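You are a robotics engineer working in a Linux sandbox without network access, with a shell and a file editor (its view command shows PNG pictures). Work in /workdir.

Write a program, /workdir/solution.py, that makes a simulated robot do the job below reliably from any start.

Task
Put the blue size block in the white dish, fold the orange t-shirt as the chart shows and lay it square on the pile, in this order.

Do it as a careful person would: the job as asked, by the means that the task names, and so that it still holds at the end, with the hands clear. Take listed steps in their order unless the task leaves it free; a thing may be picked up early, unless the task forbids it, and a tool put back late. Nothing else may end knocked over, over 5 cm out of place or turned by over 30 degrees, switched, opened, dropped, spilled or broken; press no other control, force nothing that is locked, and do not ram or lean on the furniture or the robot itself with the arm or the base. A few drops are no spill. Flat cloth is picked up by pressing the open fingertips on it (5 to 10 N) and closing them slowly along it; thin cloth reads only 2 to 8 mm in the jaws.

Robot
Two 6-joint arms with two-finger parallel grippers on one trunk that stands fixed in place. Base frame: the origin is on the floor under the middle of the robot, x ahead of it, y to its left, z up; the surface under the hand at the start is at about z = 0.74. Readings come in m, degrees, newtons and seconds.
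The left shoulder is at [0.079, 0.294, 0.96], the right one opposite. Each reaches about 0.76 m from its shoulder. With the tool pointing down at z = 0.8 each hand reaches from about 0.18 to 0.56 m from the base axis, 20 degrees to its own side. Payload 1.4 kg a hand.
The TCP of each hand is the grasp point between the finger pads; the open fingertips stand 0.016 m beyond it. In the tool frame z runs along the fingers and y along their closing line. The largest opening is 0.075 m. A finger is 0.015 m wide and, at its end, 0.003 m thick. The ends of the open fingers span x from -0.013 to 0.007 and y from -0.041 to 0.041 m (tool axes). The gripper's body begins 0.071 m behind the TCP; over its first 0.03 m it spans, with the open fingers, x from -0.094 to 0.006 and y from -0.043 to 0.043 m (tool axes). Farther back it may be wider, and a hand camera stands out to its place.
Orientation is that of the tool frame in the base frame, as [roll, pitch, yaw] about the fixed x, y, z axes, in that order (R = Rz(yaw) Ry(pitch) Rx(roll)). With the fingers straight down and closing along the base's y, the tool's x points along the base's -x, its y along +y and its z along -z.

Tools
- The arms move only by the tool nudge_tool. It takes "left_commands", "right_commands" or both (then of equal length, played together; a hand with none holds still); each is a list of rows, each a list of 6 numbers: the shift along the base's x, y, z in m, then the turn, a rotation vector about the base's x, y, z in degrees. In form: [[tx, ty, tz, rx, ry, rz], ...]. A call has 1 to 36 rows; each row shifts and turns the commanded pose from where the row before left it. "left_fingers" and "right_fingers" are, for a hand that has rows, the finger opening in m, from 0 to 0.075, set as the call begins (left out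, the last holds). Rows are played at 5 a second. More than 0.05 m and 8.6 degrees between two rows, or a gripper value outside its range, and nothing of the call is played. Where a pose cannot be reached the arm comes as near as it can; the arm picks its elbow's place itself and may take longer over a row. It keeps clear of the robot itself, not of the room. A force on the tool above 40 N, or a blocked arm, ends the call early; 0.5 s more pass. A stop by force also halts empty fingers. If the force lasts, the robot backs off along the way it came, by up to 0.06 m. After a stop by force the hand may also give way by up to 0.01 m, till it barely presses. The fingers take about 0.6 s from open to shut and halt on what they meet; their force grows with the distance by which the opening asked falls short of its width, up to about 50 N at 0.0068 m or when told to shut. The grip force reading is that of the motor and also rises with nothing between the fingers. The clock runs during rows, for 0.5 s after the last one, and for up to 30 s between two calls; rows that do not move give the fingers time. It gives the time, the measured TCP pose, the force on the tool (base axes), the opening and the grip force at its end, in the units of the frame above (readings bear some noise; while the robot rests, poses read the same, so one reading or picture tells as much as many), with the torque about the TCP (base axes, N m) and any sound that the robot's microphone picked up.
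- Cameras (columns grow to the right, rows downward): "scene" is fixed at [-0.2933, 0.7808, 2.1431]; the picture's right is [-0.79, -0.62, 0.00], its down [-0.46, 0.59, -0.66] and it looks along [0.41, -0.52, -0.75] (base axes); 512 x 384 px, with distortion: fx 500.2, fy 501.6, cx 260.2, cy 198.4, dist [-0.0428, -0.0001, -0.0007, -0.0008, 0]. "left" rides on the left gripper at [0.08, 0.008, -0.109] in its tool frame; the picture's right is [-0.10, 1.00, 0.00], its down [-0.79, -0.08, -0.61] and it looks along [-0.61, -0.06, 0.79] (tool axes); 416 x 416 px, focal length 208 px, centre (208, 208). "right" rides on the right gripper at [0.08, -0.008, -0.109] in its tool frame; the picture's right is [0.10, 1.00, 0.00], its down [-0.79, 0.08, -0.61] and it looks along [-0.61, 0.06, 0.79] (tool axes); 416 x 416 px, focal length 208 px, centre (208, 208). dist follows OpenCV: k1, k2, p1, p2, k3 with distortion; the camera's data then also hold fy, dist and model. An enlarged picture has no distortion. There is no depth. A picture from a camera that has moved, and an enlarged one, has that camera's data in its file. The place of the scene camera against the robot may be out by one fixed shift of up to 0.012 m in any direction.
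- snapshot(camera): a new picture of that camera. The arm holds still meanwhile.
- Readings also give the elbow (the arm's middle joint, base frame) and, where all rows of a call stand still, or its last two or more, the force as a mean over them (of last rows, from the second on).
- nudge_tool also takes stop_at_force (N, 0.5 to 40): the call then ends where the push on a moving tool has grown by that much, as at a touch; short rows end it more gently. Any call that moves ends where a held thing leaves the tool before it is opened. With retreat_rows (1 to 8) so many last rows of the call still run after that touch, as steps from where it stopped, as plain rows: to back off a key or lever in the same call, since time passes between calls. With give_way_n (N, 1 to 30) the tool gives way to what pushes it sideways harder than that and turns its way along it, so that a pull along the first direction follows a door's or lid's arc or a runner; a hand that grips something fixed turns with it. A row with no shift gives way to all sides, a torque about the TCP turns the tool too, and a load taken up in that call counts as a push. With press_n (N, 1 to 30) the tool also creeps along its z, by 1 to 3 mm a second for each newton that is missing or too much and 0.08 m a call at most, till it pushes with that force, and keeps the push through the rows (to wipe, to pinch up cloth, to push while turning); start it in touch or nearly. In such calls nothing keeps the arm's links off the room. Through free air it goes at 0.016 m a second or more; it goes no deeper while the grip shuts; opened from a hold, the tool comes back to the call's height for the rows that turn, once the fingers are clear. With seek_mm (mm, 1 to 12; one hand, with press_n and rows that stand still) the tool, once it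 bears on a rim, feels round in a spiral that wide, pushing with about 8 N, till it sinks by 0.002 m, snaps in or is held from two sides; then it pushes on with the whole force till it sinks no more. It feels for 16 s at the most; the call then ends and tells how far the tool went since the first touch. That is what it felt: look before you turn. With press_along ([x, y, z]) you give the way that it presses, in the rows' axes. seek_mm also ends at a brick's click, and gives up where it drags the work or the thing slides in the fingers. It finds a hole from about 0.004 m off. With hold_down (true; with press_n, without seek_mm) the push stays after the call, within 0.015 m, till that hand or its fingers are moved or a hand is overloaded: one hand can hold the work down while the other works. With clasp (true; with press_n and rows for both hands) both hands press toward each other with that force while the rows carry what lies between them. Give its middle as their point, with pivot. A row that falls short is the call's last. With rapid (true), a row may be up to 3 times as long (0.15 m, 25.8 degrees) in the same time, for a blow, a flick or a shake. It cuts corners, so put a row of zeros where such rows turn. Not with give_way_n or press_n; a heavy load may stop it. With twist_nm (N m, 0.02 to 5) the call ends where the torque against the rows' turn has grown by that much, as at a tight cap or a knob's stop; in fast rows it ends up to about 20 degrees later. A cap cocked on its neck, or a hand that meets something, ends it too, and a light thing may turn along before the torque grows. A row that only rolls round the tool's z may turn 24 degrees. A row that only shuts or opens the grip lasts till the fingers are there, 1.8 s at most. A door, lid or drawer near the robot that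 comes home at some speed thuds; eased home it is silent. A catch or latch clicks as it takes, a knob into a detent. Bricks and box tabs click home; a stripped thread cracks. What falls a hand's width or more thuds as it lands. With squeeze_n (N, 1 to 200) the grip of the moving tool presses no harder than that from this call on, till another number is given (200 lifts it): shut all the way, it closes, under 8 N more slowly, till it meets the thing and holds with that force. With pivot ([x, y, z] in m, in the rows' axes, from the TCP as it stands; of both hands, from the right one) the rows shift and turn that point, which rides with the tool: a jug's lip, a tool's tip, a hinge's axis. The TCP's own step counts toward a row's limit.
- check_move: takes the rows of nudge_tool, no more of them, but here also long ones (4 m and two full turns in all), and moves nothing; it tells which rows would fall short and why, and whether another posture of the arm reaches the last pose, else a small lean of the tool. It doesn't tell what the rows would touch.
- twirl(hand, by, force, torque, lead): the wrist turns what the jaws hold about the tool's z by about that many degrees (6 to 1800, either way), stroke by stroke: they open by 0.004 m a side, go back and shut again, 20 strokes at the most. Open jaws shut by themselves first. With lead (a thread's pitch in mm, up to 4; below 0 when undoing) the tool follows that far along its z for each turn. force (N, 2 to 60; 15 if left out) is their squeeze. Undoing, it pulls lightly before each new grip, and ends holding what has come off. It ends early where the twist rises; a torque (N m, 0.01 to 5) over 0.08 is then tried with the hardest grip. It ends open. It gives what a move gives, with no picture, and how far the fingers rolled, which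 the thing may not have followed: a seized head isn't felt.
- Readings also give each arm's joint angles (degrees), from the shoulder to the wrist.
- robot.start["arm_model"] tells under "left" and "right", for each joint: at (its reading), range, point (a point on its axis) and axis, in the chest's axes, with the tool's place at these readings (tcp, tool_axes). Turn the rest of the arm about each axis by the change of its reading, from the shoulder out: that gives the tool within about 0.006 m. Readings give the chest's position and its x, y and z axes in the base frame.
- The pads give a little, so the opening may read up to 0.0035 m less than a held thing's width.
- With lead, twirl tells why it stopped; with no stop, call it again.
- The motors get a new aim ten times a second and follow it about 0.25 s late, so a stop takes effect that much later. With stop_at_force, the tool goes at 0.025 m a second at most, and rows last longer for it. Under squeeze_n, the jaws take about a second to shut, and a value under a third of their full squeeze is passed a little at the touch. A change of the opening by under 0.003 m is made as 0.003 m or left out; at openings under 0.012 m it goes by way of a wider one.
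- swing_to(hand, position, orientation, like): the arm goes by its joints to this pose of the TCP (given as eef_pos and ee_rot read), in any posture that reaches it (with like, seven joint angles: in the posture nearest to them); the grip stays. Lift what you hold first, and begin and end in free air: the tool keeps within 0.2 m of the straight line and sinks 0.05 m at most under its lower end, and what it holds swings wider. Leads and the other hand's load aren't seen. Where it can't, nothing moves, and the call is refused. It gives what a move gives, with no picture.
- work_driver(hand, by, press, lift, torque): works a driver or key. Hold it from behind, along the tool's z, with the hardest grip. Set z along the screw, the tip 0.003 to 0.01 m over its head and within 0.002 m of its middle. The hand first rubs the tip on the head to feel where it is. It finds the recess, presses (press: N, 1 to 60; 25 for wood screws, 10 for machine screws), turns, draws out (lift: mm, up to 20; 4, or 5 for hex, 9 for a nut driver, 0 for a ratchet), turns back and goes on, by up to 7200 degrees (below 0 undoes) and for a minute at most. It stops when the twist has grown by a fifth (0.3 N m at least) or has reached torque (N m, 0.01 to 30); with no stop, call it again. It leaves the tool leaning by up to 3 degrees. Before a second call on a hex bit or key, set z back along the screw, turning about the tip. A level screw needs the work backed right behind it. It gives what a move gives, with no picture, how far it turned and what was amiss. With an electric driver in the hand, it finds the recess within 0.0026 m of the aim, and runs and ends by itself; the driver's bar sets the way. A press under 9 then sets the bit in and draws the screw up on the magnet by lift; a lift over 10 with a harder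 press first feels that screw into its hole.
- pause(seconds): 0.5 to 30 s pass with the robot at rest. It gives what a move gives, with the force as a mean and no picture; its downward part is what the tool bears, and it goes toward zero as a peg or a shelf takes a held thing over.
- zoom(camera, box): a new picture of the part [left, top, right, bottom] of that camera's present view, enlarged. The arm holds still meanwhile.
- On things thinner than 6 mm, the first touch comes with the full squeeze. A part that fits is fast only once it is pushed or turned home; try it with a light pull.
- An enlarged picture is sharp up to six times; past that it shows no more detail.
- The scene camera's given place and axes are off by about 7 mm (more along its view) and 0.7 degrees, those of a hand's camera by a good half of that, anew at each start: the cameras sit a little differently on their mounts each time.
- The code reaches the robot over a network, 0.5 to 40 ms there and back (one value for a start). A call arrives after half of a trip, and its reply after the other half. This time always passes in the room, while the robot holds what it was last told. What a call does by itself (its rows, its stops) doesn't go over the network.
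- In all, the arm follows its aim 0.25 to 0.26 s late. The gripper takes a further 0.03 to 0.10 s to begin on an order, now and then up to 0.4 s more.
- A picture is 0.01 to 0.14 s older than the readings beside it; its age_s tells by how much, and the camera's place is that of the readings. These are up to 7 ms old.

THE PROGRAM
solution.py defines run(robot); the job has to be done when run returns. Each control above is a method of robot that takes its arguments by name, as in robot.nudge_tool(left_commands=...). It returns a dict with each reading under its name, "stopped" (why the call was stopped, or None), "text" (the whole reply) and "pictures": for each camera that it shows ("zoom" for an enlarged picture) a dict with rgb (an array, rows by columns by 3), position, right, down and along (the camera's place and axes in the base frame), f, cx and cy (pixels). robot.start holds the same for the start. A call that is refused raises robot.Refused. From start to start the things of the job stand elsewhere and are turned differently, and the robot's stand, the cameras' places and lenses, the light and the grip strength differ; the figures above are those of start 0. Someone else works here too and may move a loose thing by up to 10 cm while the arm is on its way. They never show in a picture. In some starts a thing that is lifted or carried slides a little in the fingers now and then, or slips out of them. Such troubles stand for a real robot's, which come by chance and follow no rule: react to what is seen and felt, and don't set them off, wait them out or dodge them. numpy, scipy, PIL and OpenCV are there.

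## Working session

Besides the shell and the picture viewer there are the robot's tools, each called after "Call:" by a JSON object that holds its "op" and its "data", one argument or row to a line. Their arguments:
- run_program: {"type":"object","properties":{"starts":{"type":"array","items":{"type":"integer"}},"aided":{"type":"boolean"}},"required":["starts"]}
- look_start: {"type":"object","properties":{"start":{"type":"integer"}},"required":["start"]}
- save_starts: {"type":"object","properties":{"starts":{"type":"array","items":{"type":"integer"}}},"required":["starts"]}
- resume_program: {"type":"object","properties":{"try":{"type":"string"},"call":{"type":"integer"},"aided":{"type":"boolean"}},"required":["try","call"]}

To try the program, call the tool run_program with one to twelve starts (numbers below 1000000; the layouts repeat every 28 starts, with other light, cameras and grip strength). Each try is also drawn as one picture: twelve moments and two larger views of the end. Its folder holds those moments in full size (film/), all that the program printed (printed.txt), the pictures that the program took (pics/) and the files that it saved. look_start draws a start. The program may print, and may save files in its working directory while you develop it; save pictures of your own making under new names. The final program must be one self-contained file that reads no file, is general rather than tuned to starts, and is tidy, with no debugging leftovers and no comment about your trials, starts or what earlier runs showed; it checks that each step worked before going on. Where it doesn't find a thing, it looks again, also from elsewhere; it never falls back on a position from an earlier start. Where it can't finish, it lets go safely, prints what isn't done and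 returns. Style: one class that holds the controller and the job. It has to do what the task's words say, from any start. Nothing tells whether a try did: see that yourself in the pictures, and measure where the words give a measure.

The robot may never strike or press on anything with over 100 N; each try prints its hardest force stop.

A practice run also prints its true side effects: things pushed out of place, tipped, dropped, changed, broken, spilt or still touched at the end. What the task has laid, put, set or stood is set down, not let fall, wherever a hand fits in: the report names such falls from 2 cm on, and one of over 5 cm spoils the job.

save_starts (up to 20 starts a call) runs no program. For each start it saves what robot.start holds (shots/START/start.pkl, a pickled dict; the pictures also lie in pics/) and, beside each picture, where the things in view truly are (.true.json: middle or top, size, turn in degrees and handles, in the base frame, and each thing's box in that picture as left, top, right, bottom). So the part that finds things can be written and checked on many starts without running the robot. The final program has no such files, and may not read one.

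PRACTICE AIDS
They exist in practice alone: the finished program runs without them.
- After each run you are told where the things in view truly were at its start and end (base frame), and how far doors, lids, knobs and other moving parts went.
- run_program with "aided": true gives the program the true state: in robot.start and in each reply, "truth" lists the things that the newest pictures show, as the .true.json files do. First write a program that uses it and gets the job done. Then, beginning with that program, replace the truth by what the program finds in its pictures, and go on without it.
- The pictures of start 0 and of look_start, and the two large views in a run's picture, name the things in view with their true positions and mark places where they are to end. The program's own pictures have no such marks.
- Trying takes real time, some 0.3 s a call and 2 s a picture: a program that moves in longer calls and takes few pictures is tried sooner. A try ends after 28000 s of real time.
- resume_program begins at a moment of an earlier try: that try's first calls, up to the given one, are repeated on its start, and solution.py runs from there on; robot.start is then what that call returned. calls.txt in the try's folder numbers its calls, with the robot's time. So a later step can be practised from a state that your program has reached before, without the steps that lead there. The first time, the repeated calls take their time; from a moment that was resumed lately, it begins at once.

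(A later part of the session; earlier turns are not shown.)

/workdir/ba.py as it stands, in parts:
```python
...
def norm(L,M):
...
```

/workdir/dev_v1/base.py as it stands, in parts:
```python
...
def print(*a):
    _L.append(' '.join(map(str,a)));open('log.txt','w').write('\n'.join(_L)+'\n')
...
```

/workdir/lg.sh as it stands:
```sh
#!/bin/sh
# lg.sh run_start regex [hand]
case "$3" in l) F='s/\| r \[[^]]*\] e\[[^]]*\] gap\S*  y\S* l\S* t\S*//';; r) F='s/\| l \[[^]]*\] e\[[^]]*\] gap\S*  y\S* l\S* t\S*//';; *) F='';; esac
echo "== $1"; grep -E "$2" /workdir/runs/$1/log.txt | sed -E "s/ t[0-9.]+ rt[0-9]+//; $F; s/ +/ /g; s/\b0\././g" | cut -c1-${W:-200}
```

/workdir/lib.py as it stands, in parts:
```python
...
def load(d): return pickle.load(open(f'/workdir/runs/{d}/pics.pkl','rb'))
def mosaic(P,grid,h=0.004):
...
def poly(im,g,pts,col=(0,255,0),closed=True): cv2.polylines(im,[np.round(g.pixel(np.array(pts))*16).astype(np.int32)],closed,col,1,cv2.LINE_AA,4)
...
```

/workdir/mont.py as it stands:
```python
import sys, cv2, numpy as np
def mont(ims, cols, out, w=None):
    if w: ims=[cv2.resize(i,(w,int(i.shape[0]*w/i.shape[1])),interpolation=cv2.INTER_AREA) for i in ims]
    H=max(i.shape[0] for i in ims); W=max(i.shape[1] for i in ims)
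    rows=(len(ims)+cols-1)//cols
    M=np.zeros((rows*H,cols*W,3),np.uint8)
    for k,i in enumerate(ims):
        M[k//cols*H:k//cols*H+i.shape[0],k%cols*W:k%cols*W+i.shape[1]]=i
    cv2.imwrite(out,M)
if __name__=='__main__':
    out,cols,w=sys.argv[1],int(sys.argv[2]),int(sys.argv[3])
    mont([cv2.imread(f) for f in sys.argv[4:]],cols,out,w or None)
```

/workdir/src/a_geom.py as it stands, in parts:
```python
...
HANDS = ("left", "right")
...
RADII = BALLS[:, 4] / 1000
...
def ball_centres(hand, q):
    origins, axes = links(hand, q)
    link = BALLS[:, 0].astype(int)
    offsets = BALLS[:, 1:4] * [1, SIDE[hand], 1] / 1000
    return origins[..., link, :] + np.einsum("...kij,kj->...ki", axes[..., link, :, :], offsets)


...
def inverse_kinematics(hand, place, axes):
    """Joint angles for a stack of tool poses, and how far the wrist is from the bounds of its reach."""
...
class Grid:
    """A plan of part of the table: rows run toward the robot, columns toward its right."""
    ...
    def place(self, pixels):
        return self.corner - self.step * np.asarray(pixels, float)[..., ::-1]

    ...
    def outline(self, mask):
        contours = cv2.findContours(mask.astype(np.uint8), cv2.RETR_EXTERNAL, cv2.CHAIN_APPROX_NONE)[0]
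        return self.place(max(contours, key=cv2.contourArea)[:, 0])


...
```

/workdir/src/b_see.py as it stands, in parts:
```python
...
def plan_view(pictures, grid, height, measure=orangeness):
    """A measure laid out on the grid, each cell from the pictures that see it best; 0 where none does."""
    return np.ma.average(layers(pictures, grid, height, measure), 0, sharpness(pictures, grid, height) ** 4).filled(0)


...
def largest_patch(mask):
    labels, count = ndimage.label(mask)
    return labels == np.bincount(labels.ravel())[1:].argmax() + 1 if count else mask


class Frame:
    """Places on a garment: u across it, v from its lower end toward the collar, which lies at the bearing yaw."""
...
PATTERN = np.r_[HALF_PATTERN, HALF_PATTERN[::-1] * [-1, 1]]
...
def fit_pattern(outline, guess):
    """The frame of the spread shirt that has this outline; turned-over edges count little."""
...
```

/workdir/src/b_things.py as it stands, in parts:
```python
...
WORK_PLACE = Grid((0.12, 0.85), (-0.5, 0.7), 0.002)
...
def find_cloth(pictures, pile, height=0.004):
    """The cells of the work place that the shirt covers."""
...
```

View /workdir/v/a.png

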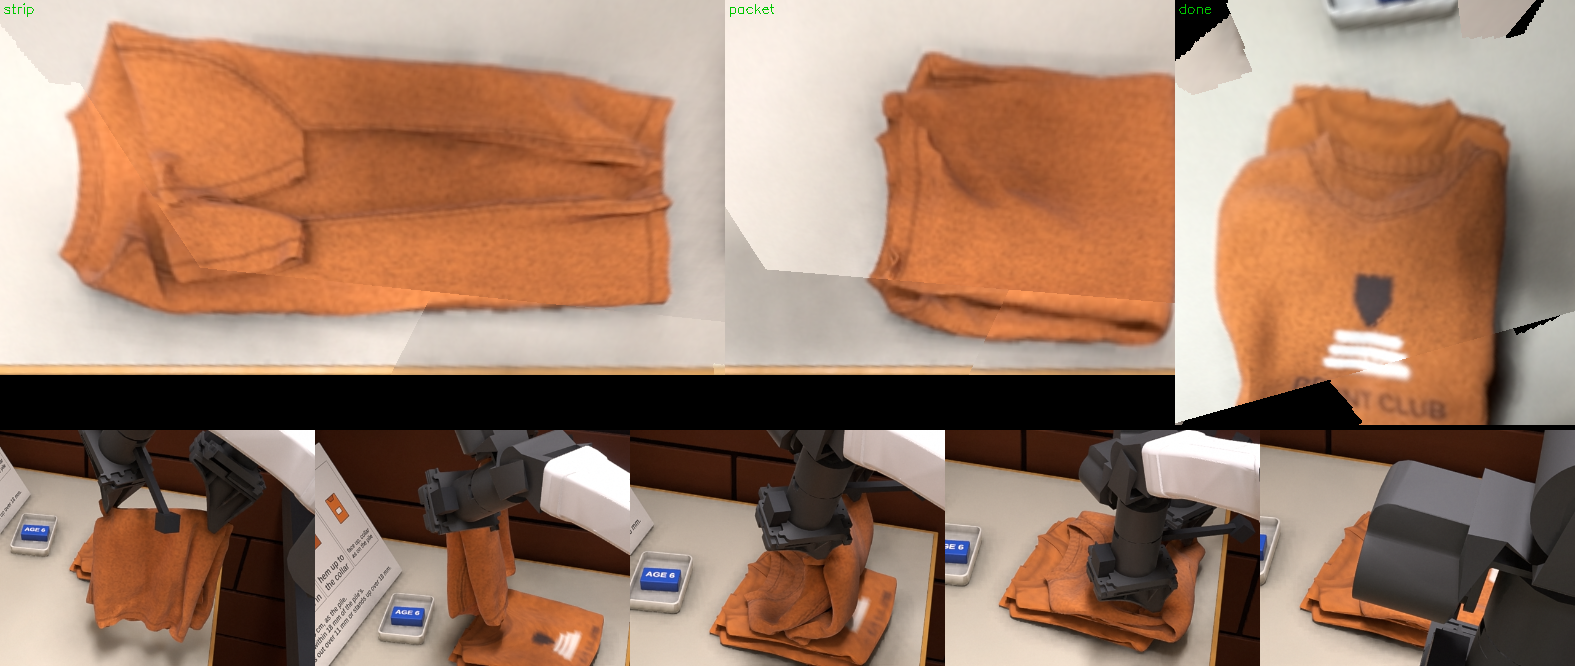

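```bash
cd /workdir && python3 - <<'EOF'
from lib import *
for d in ['022_start2']+[f'027_start{s}' for s in (2,3,5,6,7,18)]:
    A=load(d)
    for tag in('flat',):
        P=[p for p in A if p['tag']==tag and p['hand'] in HANDS]
        if not P: continue
        t=P[-1]['truth']['orange t-shirt'];C=np.array(t['own_corners']+[t['neck']]);D=lambda i,j:round(np.linalg.norm(C[i]-C[j]),3)
        print(d,tag,'H1H2',D(0,1),'H2S2',D(1,2),'H1S1',D(0,3),'S1S2',D(2,3),'NS1',D(4,3),'NS2',D(4,2),'NH1',D(4,0),'NH2',D(4,1))
print(t)
A=load('022_start2');P=[p for p in A if p['tag']=='flat' and p['hand'] in HANDS]
g=Grid((0.18,0.8),(-0.08,0.52),0.0012);im=mosaic(P,g,0.004)
m=plan_view(P,WORK_PLACE,0.004)>0.5;m=largest_patch(ndimage.binary_opening(m&(WORK_PLACE.places[...,1]>-0.06),np.ones((7,7))));o=WORK_PLACE.outline(m)[::2]
F=fit_pattern(o,Frame(o.mean(0)-[0,0.26],90));poly(im,g,F.place(PATTERN))
ims=[im]
for s in(6,18):
    A=load(f'027_start{s}');P=[p for p in A if p['tag']=='flat' and p['hand'] in HANDS];ST=pickle.load(open(f'runs/027_start{s}/states.pkl','rb'));st=ST[max(ST)]['state']
    m=find_cloth(P,Frame(*st['pile'][1:]));o=WORK_PLACE.outline(m)[::2];F=fit_pattern(o,Frame(o.mean(0)-[0,0.26],90));c=F.place([0,0.24]);g=Grid((c[0]-.31,c[0]+.31),(c[1]-.3,c[1]+.3),0.0012);im=mosaic(P,g,0.004);poly(im,g,F.place(PATTERN));ims.append(im)
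mont(ims,3,'v/c.png')
EOF
```

```text
022_start2 flat H1H2 0.244 H2S2 0.37 H1S1 0.396 S1S2 0.46 NS1 0.213 NS2 0.279 NH1 0.45 NH2 0.499
027_start2 flat H1H2 0.307 H2S2 0.199 H1S1 0.304 S1S2 0.405 NS1 0.217 NS2 0.266 NH1 0.425 NH2 0.392
027_start3 flat H1H2 0.267 H2S2 0.293 H1S1 0.369 S1S2 0.451 NS1 0.207 NS2 0.28 NH1 0.441 NH2 0.429
027_start5 flat H1H2 0.236 H2S2 0.303 H1S1 0.325 S1S2 0.439 NS1 0.203 NS2 0.276 NH1 0.4 NH2 0.425
027_start6 flat H1H2 0.294 H2S2 0.298 H1S1 0.399 S1S2 0.448 NS1 0.212 NS2 0.28 NH1 0.479 NH2 0.458
027_start7 flat H1H2 0.29 H2S2 0.328 H1S1 0.333 S1S2 0.455 NS1 0.213 NS2 0.284 NH1 0.421 NH2 0.469
027_start18 flat H1H2 0.28 H2S2 0.362 H1S1 0.359 S1S2 0.459 NS1 0.212 NS2 0.282 NH1 0.433 NH2 0.497
{'name': 'orange t-shirt', 'centre': [0.497, 0.329, 0.744], 'corners': [[0.301, 0.105, 0.751], [0.61, 0.098, 0.758], [0.75, 0.438, 0.75], [0.274, 0.478, 0.741]], 'top_z': 0.767, 'own_corners': [[0.581, 0.116, 0.755], [0.301, 0.105, 0.751], [0.259, 0.464, 0.731], [0.717, 0.448, 0.754]], 'lies_open': 0.9, 'neck': [0.529, 0.546, 0.744]}
```

View /workdir/v/c.png

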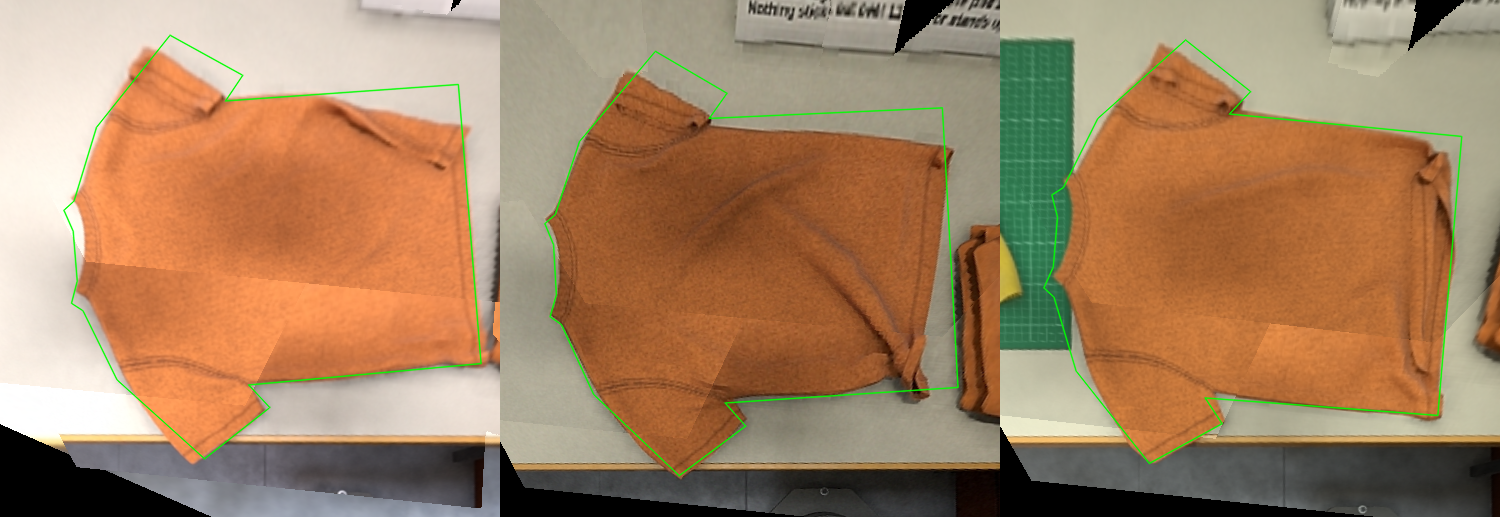

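```bash
cd /workdir && for s in 0 2 3 4 5 6 7 18; do W=170 ./lg.sh 027_start$s "^#[0-9]+ \S+ \S+ H1 " | sed -n '1p;5,6p' | sed -E 's/e\[[^]]*\]//g'; done; grep -n "check_move" -r dev dev_v1 src_v1 | head -5; grep -h -A3 "check_move" runs/013_start2/calls.txt | head -5 | cut -c1-300; grep "out of reach" runs/027_start0/log.txt runs/027_start18/log.txt | cut -c200-700
```

```text
== 027_start0
#68 H1 | l [.345 .457 .745]  gap2.5 y-42 l-0 t0 | r [.345 .152 .764]  gap2.1 y49 l11 t2 
#69 H1 | l [.621 .162 .757]  gap2.5 y-43 l21 t5 | r [.341 .137 .759]  gap2.1 y49 l14 t4 out of reach left hand out of reach, approached as far as the arm 
== 027_start2
#82 H1 | l [.357 .366 .744]  gap3.2 y-42 l0 t0 | r [.37 .073 .761]  gap2.3 y50 l2 t0 
#83 H1 | l [.618 .008 .752]  gap3.2 y-44 l34 t3 | r [.345 .013 .759]  gap2.3 y49 l7 t0 
== 027_start3
#69 H1 | l [.34 .439 .744]  gap2.4 y-42 l-0 t1 | r [.345 .139 .763]  gap1.9 y50 l11 t2 
#70 H1 | l [.623 .089 .754]  gap2.4 y-43 l28 t5 | r [.34 .087 .759]  gap1.9 y48 l13 t8 
== 027_start4
#70 H1 | l [.343 .359 .743]  gap4.2 y-42 l-0 t0 | r [.347 .064 .762]  gap1.8 y50 l0 t0 
#71 H1 | l [.621 .003 .756]  gap4.2 y-41 l36 t0 | r [.346 .005 .762]  gap1.8 y49 l5 t-2 
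== 027_start5
#70 H1 | l [.34 .378 .743]  gap3.2 y-42 l0 t0 | r [.344 .082 .762]  gap1.9 y50 l1 t1 
#71 H1 | l [.615 .022 .755]  gap3.4 y-43 l33 t3 | r [.344 .022 .758]  gap1.9 y49 l7 t0 
== 027_start6
#72 H1 | l [.327 .406 .742]  gap3.0 y-42 l-0 t0 | r [.346 .112 .763]  gap2.4 y50 l5 t1 
#73 H1 | l [.617 .05 .751]  gap3.0 y-43 l26 t4 | r [.34 .052 .758]  gap2.4 y48 l8 t5 
== 027_start7
#69 H1 | l [.35 .348 .743]  gap3.4 y-42 l0 t0 | r [.347 .066 .764]  gap3.1 y50 l1 t0 
#70 H1 | l [.614 .002 .753]  gap3.4 y-41 l35 t1 | r [.346 .001 .757]  gap3.1 y49 l5 t-2 
== 027_start18
#69 H1 | l [.371 .449 .744]  gap3.2 y-42 l-0 t0 | r [.368 .158 .765]  gap2.9 y50 l16 t2 
#70 H1 | l [.618 .14 .753]  gap3.2 y-44 l25 t6 | r [.344 .137 .761]  gap2.9 y47 l17 t8 
dev/e5.py:4:        r=s.robot.check_move(**call); return r
dev/e9.py:14:            try: t=s.robot.check_move(**call)['text']
dev_v1/e5.py:4:        r=s.robot.check_move(**call); return r
dev_v1/e9.py:14:            try: t=s.robot.check_move(**call)['text']
93 132.9 s check_move
94 135.4 s nudge_tool
95 136.7 s nudge_tool
96 139.2 s nudge_tool
--
s far as the arm can: row 22 (row 22: the arm would meet the other arm; short by 0.012 m and 1.0 degrees)

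oached as far as the arm can: row 10 (row 10: the arm would meet the other arm; short by 0.007 m and 5.0 degrees)
```

```bash
cd /workdir && for s in 6 18; do W=250 ./lg.sh 027_start$s "^#[0-9]+ \S+ \S+ (strip|packet|collar) |^end|^collar" | sed -E 's/e\[[^]]*\]//g'; done; grep -h "rt" runs/027_start6/log.txt | awk '{print $1,$2,$3,$4}' | awk '$4!=p{print} {p=$4}' | tr '\n' ';'
```

```text
== 027_start6
#105 strip | l [.234 .202 1.025]  gap75.0 y0 l5 t-3 | r [ .249 -.281 .984]  gap74.7 y30 l-0 t0 
#106 strip | l [.233 .201 1.025]  gap75.0 y-0 l5 t-3 | r [ .249 -.281 .984]  gap74.7 y30 l-0 t0 
#108 strip | l [.422 .248 1.027]  gap75.0 y-0 l9 t-2 | r [ .249 -.281 .984]  gap74.7 y30 l-0 t0 
#109 strip | l [.422 .248 1.027]  gap75.0 y-0 l9 t-2 | r [ .249 -.281 .984]  gap74.7 y30 l-0 t0 
#111 strip | l [.319 .39 1.028]  gap75.0 y0 l4 t1 | r [ .249 -.281 .984]  gap74.7 y30 l-0 t0 
#112 strip | l [.32 .391 1.028]  gap75.0 y0 l4 t1 | r [ .249 -.281 .984]  gap74.7 y30 l-0 t0 
#114 strip | l [.472 .033 .745]  gap51.9 y13 l2 t6 | r [.338 .046 .747]  gap51.6 y-22 l31 t9 
#115 strip | l [.473 .034 .744]  gap4.8 y13 l2 t6 | r [.34 .047 .746]  gap2.1 y-22 l32 t9 the right forearm leant on something, up to 4 N
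end [.403 .024] 85.96486081572071 .4718398369266321
#116 strip | l [ .455 -.127 .925]  gap3.9 y24 l14 t-21 | r [ .312 -.111 .9 ]  gap2.1 y-23 l47 t7 the right forearm leant on something, up to 5 N
#117 collar | l [ .455 -.127 .925]  gap3.9 y24 l14 t-21 | r [ .312 -.111 .9 ]  gap2.1 y-23 l47 t7 
collar .08970270476926141 truth .23731745551163433
#120 strip | l [.471 .039 .77 ]  gap3.6 y14 l2 t5 | r [.335 .052 .769]  gap2.1 y-24 l30 t8 
#121 strip | l [.476 .097 .853]  gap19.8 y-8 l6 t-13 | r [.338 .107 .856]  gap20.1 y-19 l31 t20 
#132 packet | l [.226 .037 1.028]  gap74.7 y-0 l2 t-4 | r [ .249 -.28 .986]  gap75.0 y30 l-0 t-0 
#134 packet | l [.419 .084 1.031]  gap74.7 y1 l11 t-7 | r [ .248 -.28 .986]  gap75.0 y30 l-0 t0 
#136 packet | l [.32 .222 1.028]  gap74.7 y0 l4 t-1 | r [ .248 -.28 .986]  gap75.0 y30 l-0 t0 
#138 packet | l [ .488 -.006 .779]  gap47.4 y-54 l7 t6 | r [.356 .037 .757]  gap48.0 y-1 l29 t15 
#139 packet | l [ .488 -.005 .764]  gap4.2 y-54 l7 t6 | r [.354 .035 .759]  gap6.3 y-1 l29 t14 
end [ .413 -.01 ] 78.4349841746982 .25944214960550194
#140 packet | l [.495 .034 1.031]  gap4.2 y-58 l28 t8 | r [.353 .061 1.036]  gap6.0 y1 l38 t18 
#141 packet | l [ .541 -.064 1.038]  gap3.9 y33 l18 t-38 | r [ .525 -.205 1.041]  gap6.0 y54 l19 t-14 
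#142 packet | l [ .347 -.054 .803]  gap3.9 y31 l-3 t-5 | r [ .334 -.19 .805]  gap5.7 y55 l5 t1 
#143 packet | l [ .331 -.045 .887]  gap30.0 y31 l-3 t-3 | r [ .319 -.196 .889]  gap29.7 y54 l3 t2 
== 027_start18
#93 strip | l [.23 .284 1.033]  gap74.6 y-0 l12 t-1 | r [ .249 -.279 .986]  gap74.9 y30 l-0 t0 
#95 strip | l [.416 .332 1.03 ]  gap74.6 y0 l12 t1 | r [ .249 -.279 .986]  gap74.9 y30 l-0 t0 
#97 strip | l [.321 .476 1.031]  gap74.6 y-0 l9 t3 | r [ .249 -.279 .986]  gap74.9 y30 l-0 t0 
#99 strip | l [.421 .1 .745]  gap51.8 y-39 l-5 t-0 | r [.289 .139 .752]  gap51.8 y29 l15 t14 
#100 strip | l [.417 .103 .743]  gap3.2 y-40 l-8 t-1 | r [.294 .137 .747]  gap3.8 y30 l17 t15 
end [.351 .104] 74.65128881769856 .47614897957799673
#101 strip | l [ .365 -.085 .911]  gap3.2 y-48 l13 t-2 | r [ .24 -.048 .917]  gap3.8 y23 l26 t12 
collar .20829587028743998 truth .21167433203566705
#104 strip | l [.453 .225 .77 ]  gap3.2 y-39 l-8 t4 | r [.326 .263 .77 ]  gap3.8 y27 l24 t21 
#105 strip | l [.47 .279 .857]  gap20.2 y-40 l-6 t6 | r [.336 .318 .856]  gap19.8 y31 l40 t33 
#118 packet | l [.22 .227 1.03 ]  gap74.9 y-1 l10 t-5 | r [ .25 -.279 .985]  gap74.6 y30 l-0 t-0 
#120 packet | l [.406 .276 1.03 ]  gap74.9 y-0 l11 t-1 | r [ .25 -.279 .985]  gap74.6 y30 l-0 t-0 
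#122 packet | l [.307 .416 1.029]  gap74.9 y0 l7 t3 | r [ .25 -.279 .985]  gap74.6 y30 l-0 t-0 
#124 packet | l [.415 .078 .761]  gap47.7 y-68 l-2 t1 | r [.274 .137 .748]  gap47.7 y-31 l-14 t13 
#125 packet | l [.411 .081 .755]  gap4.5 y-68 l-2 t-1 | r [.276 .144 .754]  gap7.0 y-33 l-15 t15 
end [.338 .089] 69.66688740826794 .2396492723438369
#126 packet | l [.414 .103 .944]  gap4.5 y-66 l9 t-3 | r [.283 .151 .931]  gap6.7 y-41 l2 t18 out of reach right hand out of reach, approached as far as the arm can: row 10 (row 10: the arm would meet the other arm; short by .007 m an
#1 t1.4 rt1 survey;#28 t43.8 rt125 block;#33 t57.9 rt164 pick;#36 t62.4 rt171 block;#41 t71.5 rt196 put;#44 t77.2 rt203 block;#48 t87.8 rt235 shake;#49 t89.6 rt237 S1;#51 t94.0 rt260 shake;#55 t114.2 rt664 tip;#57 t117.2 rt730 shake;#63 t133.6 rt1049 laid;#68 t138.2 rt1105 H1;#75 t159.8 rt1578 flat;shirt [ 0.488 -0.006];#81 t168.1 rt1596 near;#86 t181.6 rt1676 one;#93 t192.6 rt1704 plough;#94 t195.7 rt1708 one;#101 t204.4 rt1731 far;#105 t213.2 rt1803 strip;#117 t230.3 rt1909 collar;#120 t233.7 rt1958 strip;#122 t239.6 rt1988 pile;#132 t247.7 rt2002 packet;#144 t273.9 rt2173 done;
```

```bash
cd /workdir && python3 - <<'EOF'
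from lib import *
for d,cs in(('027_start6',(114,115,116,117,120)),('027_start0',(69,)),('027_start18',(100,104,105,125,126))):
    ST=pickle.load(open(f'runs/{d}/states.pkl','rb'))
    for c in cs:
        s=ST[c]['state'];q={h:inverse_kinematics(h,*s['commanded'][h])[0] for h in HANDS}
        out=[]
        for tr in(0,1):
            B=[ball_centres(h,q[h]+tr*s['errors'][h][:6])+tr*s['shifts'][h] for h in HANDS]
            D=np.linalg.norm(B[0][:,None]-B[1],axis=-1)-RADII-RADII[:,None];i,j=np.unravel_index(D.argmin(),D.shape);out.append((round(D.min()*1000),int(i),int(j),round(D[:,16:21].min()*1000)))
        print(d,c,out,'right q',np.degrees(q['right']).round(),'forearm balls',B[1][[16,18,20]].round(2).tolist())
EOF
grep -h "leant" runs/*/log.txt | cut -c1-250 | head; sed -n 8,17p dev/e9.py; grep -il "leant\|lean" runs/027_start6/* 2>/dev/null; cat runs/027_start6/printed.txt | head
```

```text
027_start6 114 [(12, 11, 6, 28), (12, 11, 7, 32)] right q [ 58.  42. 106.  16. 118.  82.] forearm balls [[0.25, 0.02, 1.0], [0.22, -0.04, 1.07], [0.16, -0.06, 1.14]]
027_start6 115 [(12, 11, 6, 27), (12, 11, 7, 31)] right q [ 58.  41. 105.  17. 119.  82.] forearm balls [[0.25, 0.02, 1.0], [0.22, -0.04, 1.08], [0.16, -0.07, 1.15]]
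027_start6 116 [(12, 11, 6, 121), (12, 11, 7, 121)] right q [ 55.  -6. 130.  33. 136.  76.] forearm balls [[0.18, -0.12, 1.14], [0.13, -0.2, 1.19], [0.05, -0.24, 1.23]]
027_start6 117 [(12, 11, 6, 121), (12, 11, 7, 121)] right q [ 55.  -6. 130.  33. 137.  76.] forearm balls [[0.18, -0.12, 1.14], [0.13, -0.2, 1.19], [0.05, -0.24, 1.23]]
027_start6 120 [(12, 11, 7, 20), (12, 21, 14, 24)] right q [ 59.  39. 100.  27. 118.  84.] forearm balls [[0.25, 0.03, 1.03], [0.22, -0.04, 1.1], [0.15, -0.07, 1.16]]
027_start0 69 [(15, 20, 15, 19), (18, 20, 15, 21)] right q [57. 60. 59. 43. 89. 10.] forearm balls [[0.32, 0.1, 1.03], [0.28, 0.02, 1.06], [0.2, -0.02, 1.1]]
027_start18 100 [(12, 11, 6, 12), (12, 11, 7, 18)] right q [59. 50. 86. 19. 88. 32.] forearm balls [[0.28, 0.06, 1.01], [0.25, -0.01, 1.07], [0.17, -0.05, 1.13]]
027_start18 104 [(23, 21, 16, 23), (12, 11, 7, 36)] right q [63. 72. 39. 35. 90. 40.] forearm balls [[0.29, 0.14, 1.01], [0.26, 0.06, 1.03], [0.18, -0.0, 1.06]]
027_start18 105 [(12, 21, 14, 37), (19, 11, 7, 51)] right q [63. 66. 39. 25. 89. 44.] forearm balls [[0.29, 0.14, 1.06], [0.25, 0.05, 1.07], [0.17, -0.01, 1.09]]
027_start18 125 [(21, 11, 13, 33), (12, 10, 13, 24)] right q [55. 50. 90. 25. 79. 88.] forearm balls [[0.3, 0.03, 0.99], [0.26, -0.03, 1.06], [0.19, -0.05, 1.12]]
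027_start18 126 [(1, 19, 14, 28), (8, 5, 7, 41)] right q [ 63.  32.  72.  54.  98. 102.] forearm balls [[0.25, 0.05, 1.18], [0.21, -0.04, 1.19], [0.13, -0.1, 1.21]]
#115 t226.4 rt1848 strip | l [0.473 0.034 0.744] e[ 3 -3  9] gap4.8  y13 l2 t6 | r [0.34  0.047 0.746] e[1 1 9] gap2.1  y-22 l32 t9  the right forearm leant on something, up to 4 N
#116 t229.2 rt1883 strip | l [ 0.455 -0.127  0.925] e[-7 -5 10] gap3.9  y24 l14 t-21 | r [ 0.312 -0.111  0.9  ] e[-11   1 -15] gap2.1  y-23 l47 t7  the right forearm leant on something, up to 5 N
            mover=HANDS[rng.integers(2)];yr=rng.uniform(-10,100)
            R={'left':pointing(rng.uniform(-90,60),rng.uniform(0,20),rng.uniform(-180,180)),'right':pointing(yr,rng.uniform(25,75),rng.uniform(35,95))}
            A={h:at(c+SIDE[h]*0.09*d,z) for h in HANDS};B=dict(A);e=np.r_[rng.uniform(-0.4,0.4),1,rng.uniform(0,0.8)]*SIDE[mover]
            e=unit(e);A[mover]=A[mover]+0.12*e*[1,1,0.3];B[mover]=B[mover]-(0.12 if mover=='left' else 0.05)*e
            if not all(ok(h,[A[h],B[h],(A[h]+B[h])/2],R[h]) for h in A): continue
            call={h+'_commands':[s.step(s.commanded[h],(A[h],R[h])).tolist(),np.r_[B[h]-A[h],0,0,0].tolist()] for h in A}
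            try: t=s.robot.check_move(**call)['text']
            except s.robot.Refused as e: t='refused '+str(e)
            D.append((A,B,R,t,mover))
        pickle.dump(D,open('coll.pkl','wb'))
runs/027_start6/log.txt
runs/027_start6/pics.pkl
runs/027_start6/solution.py
```

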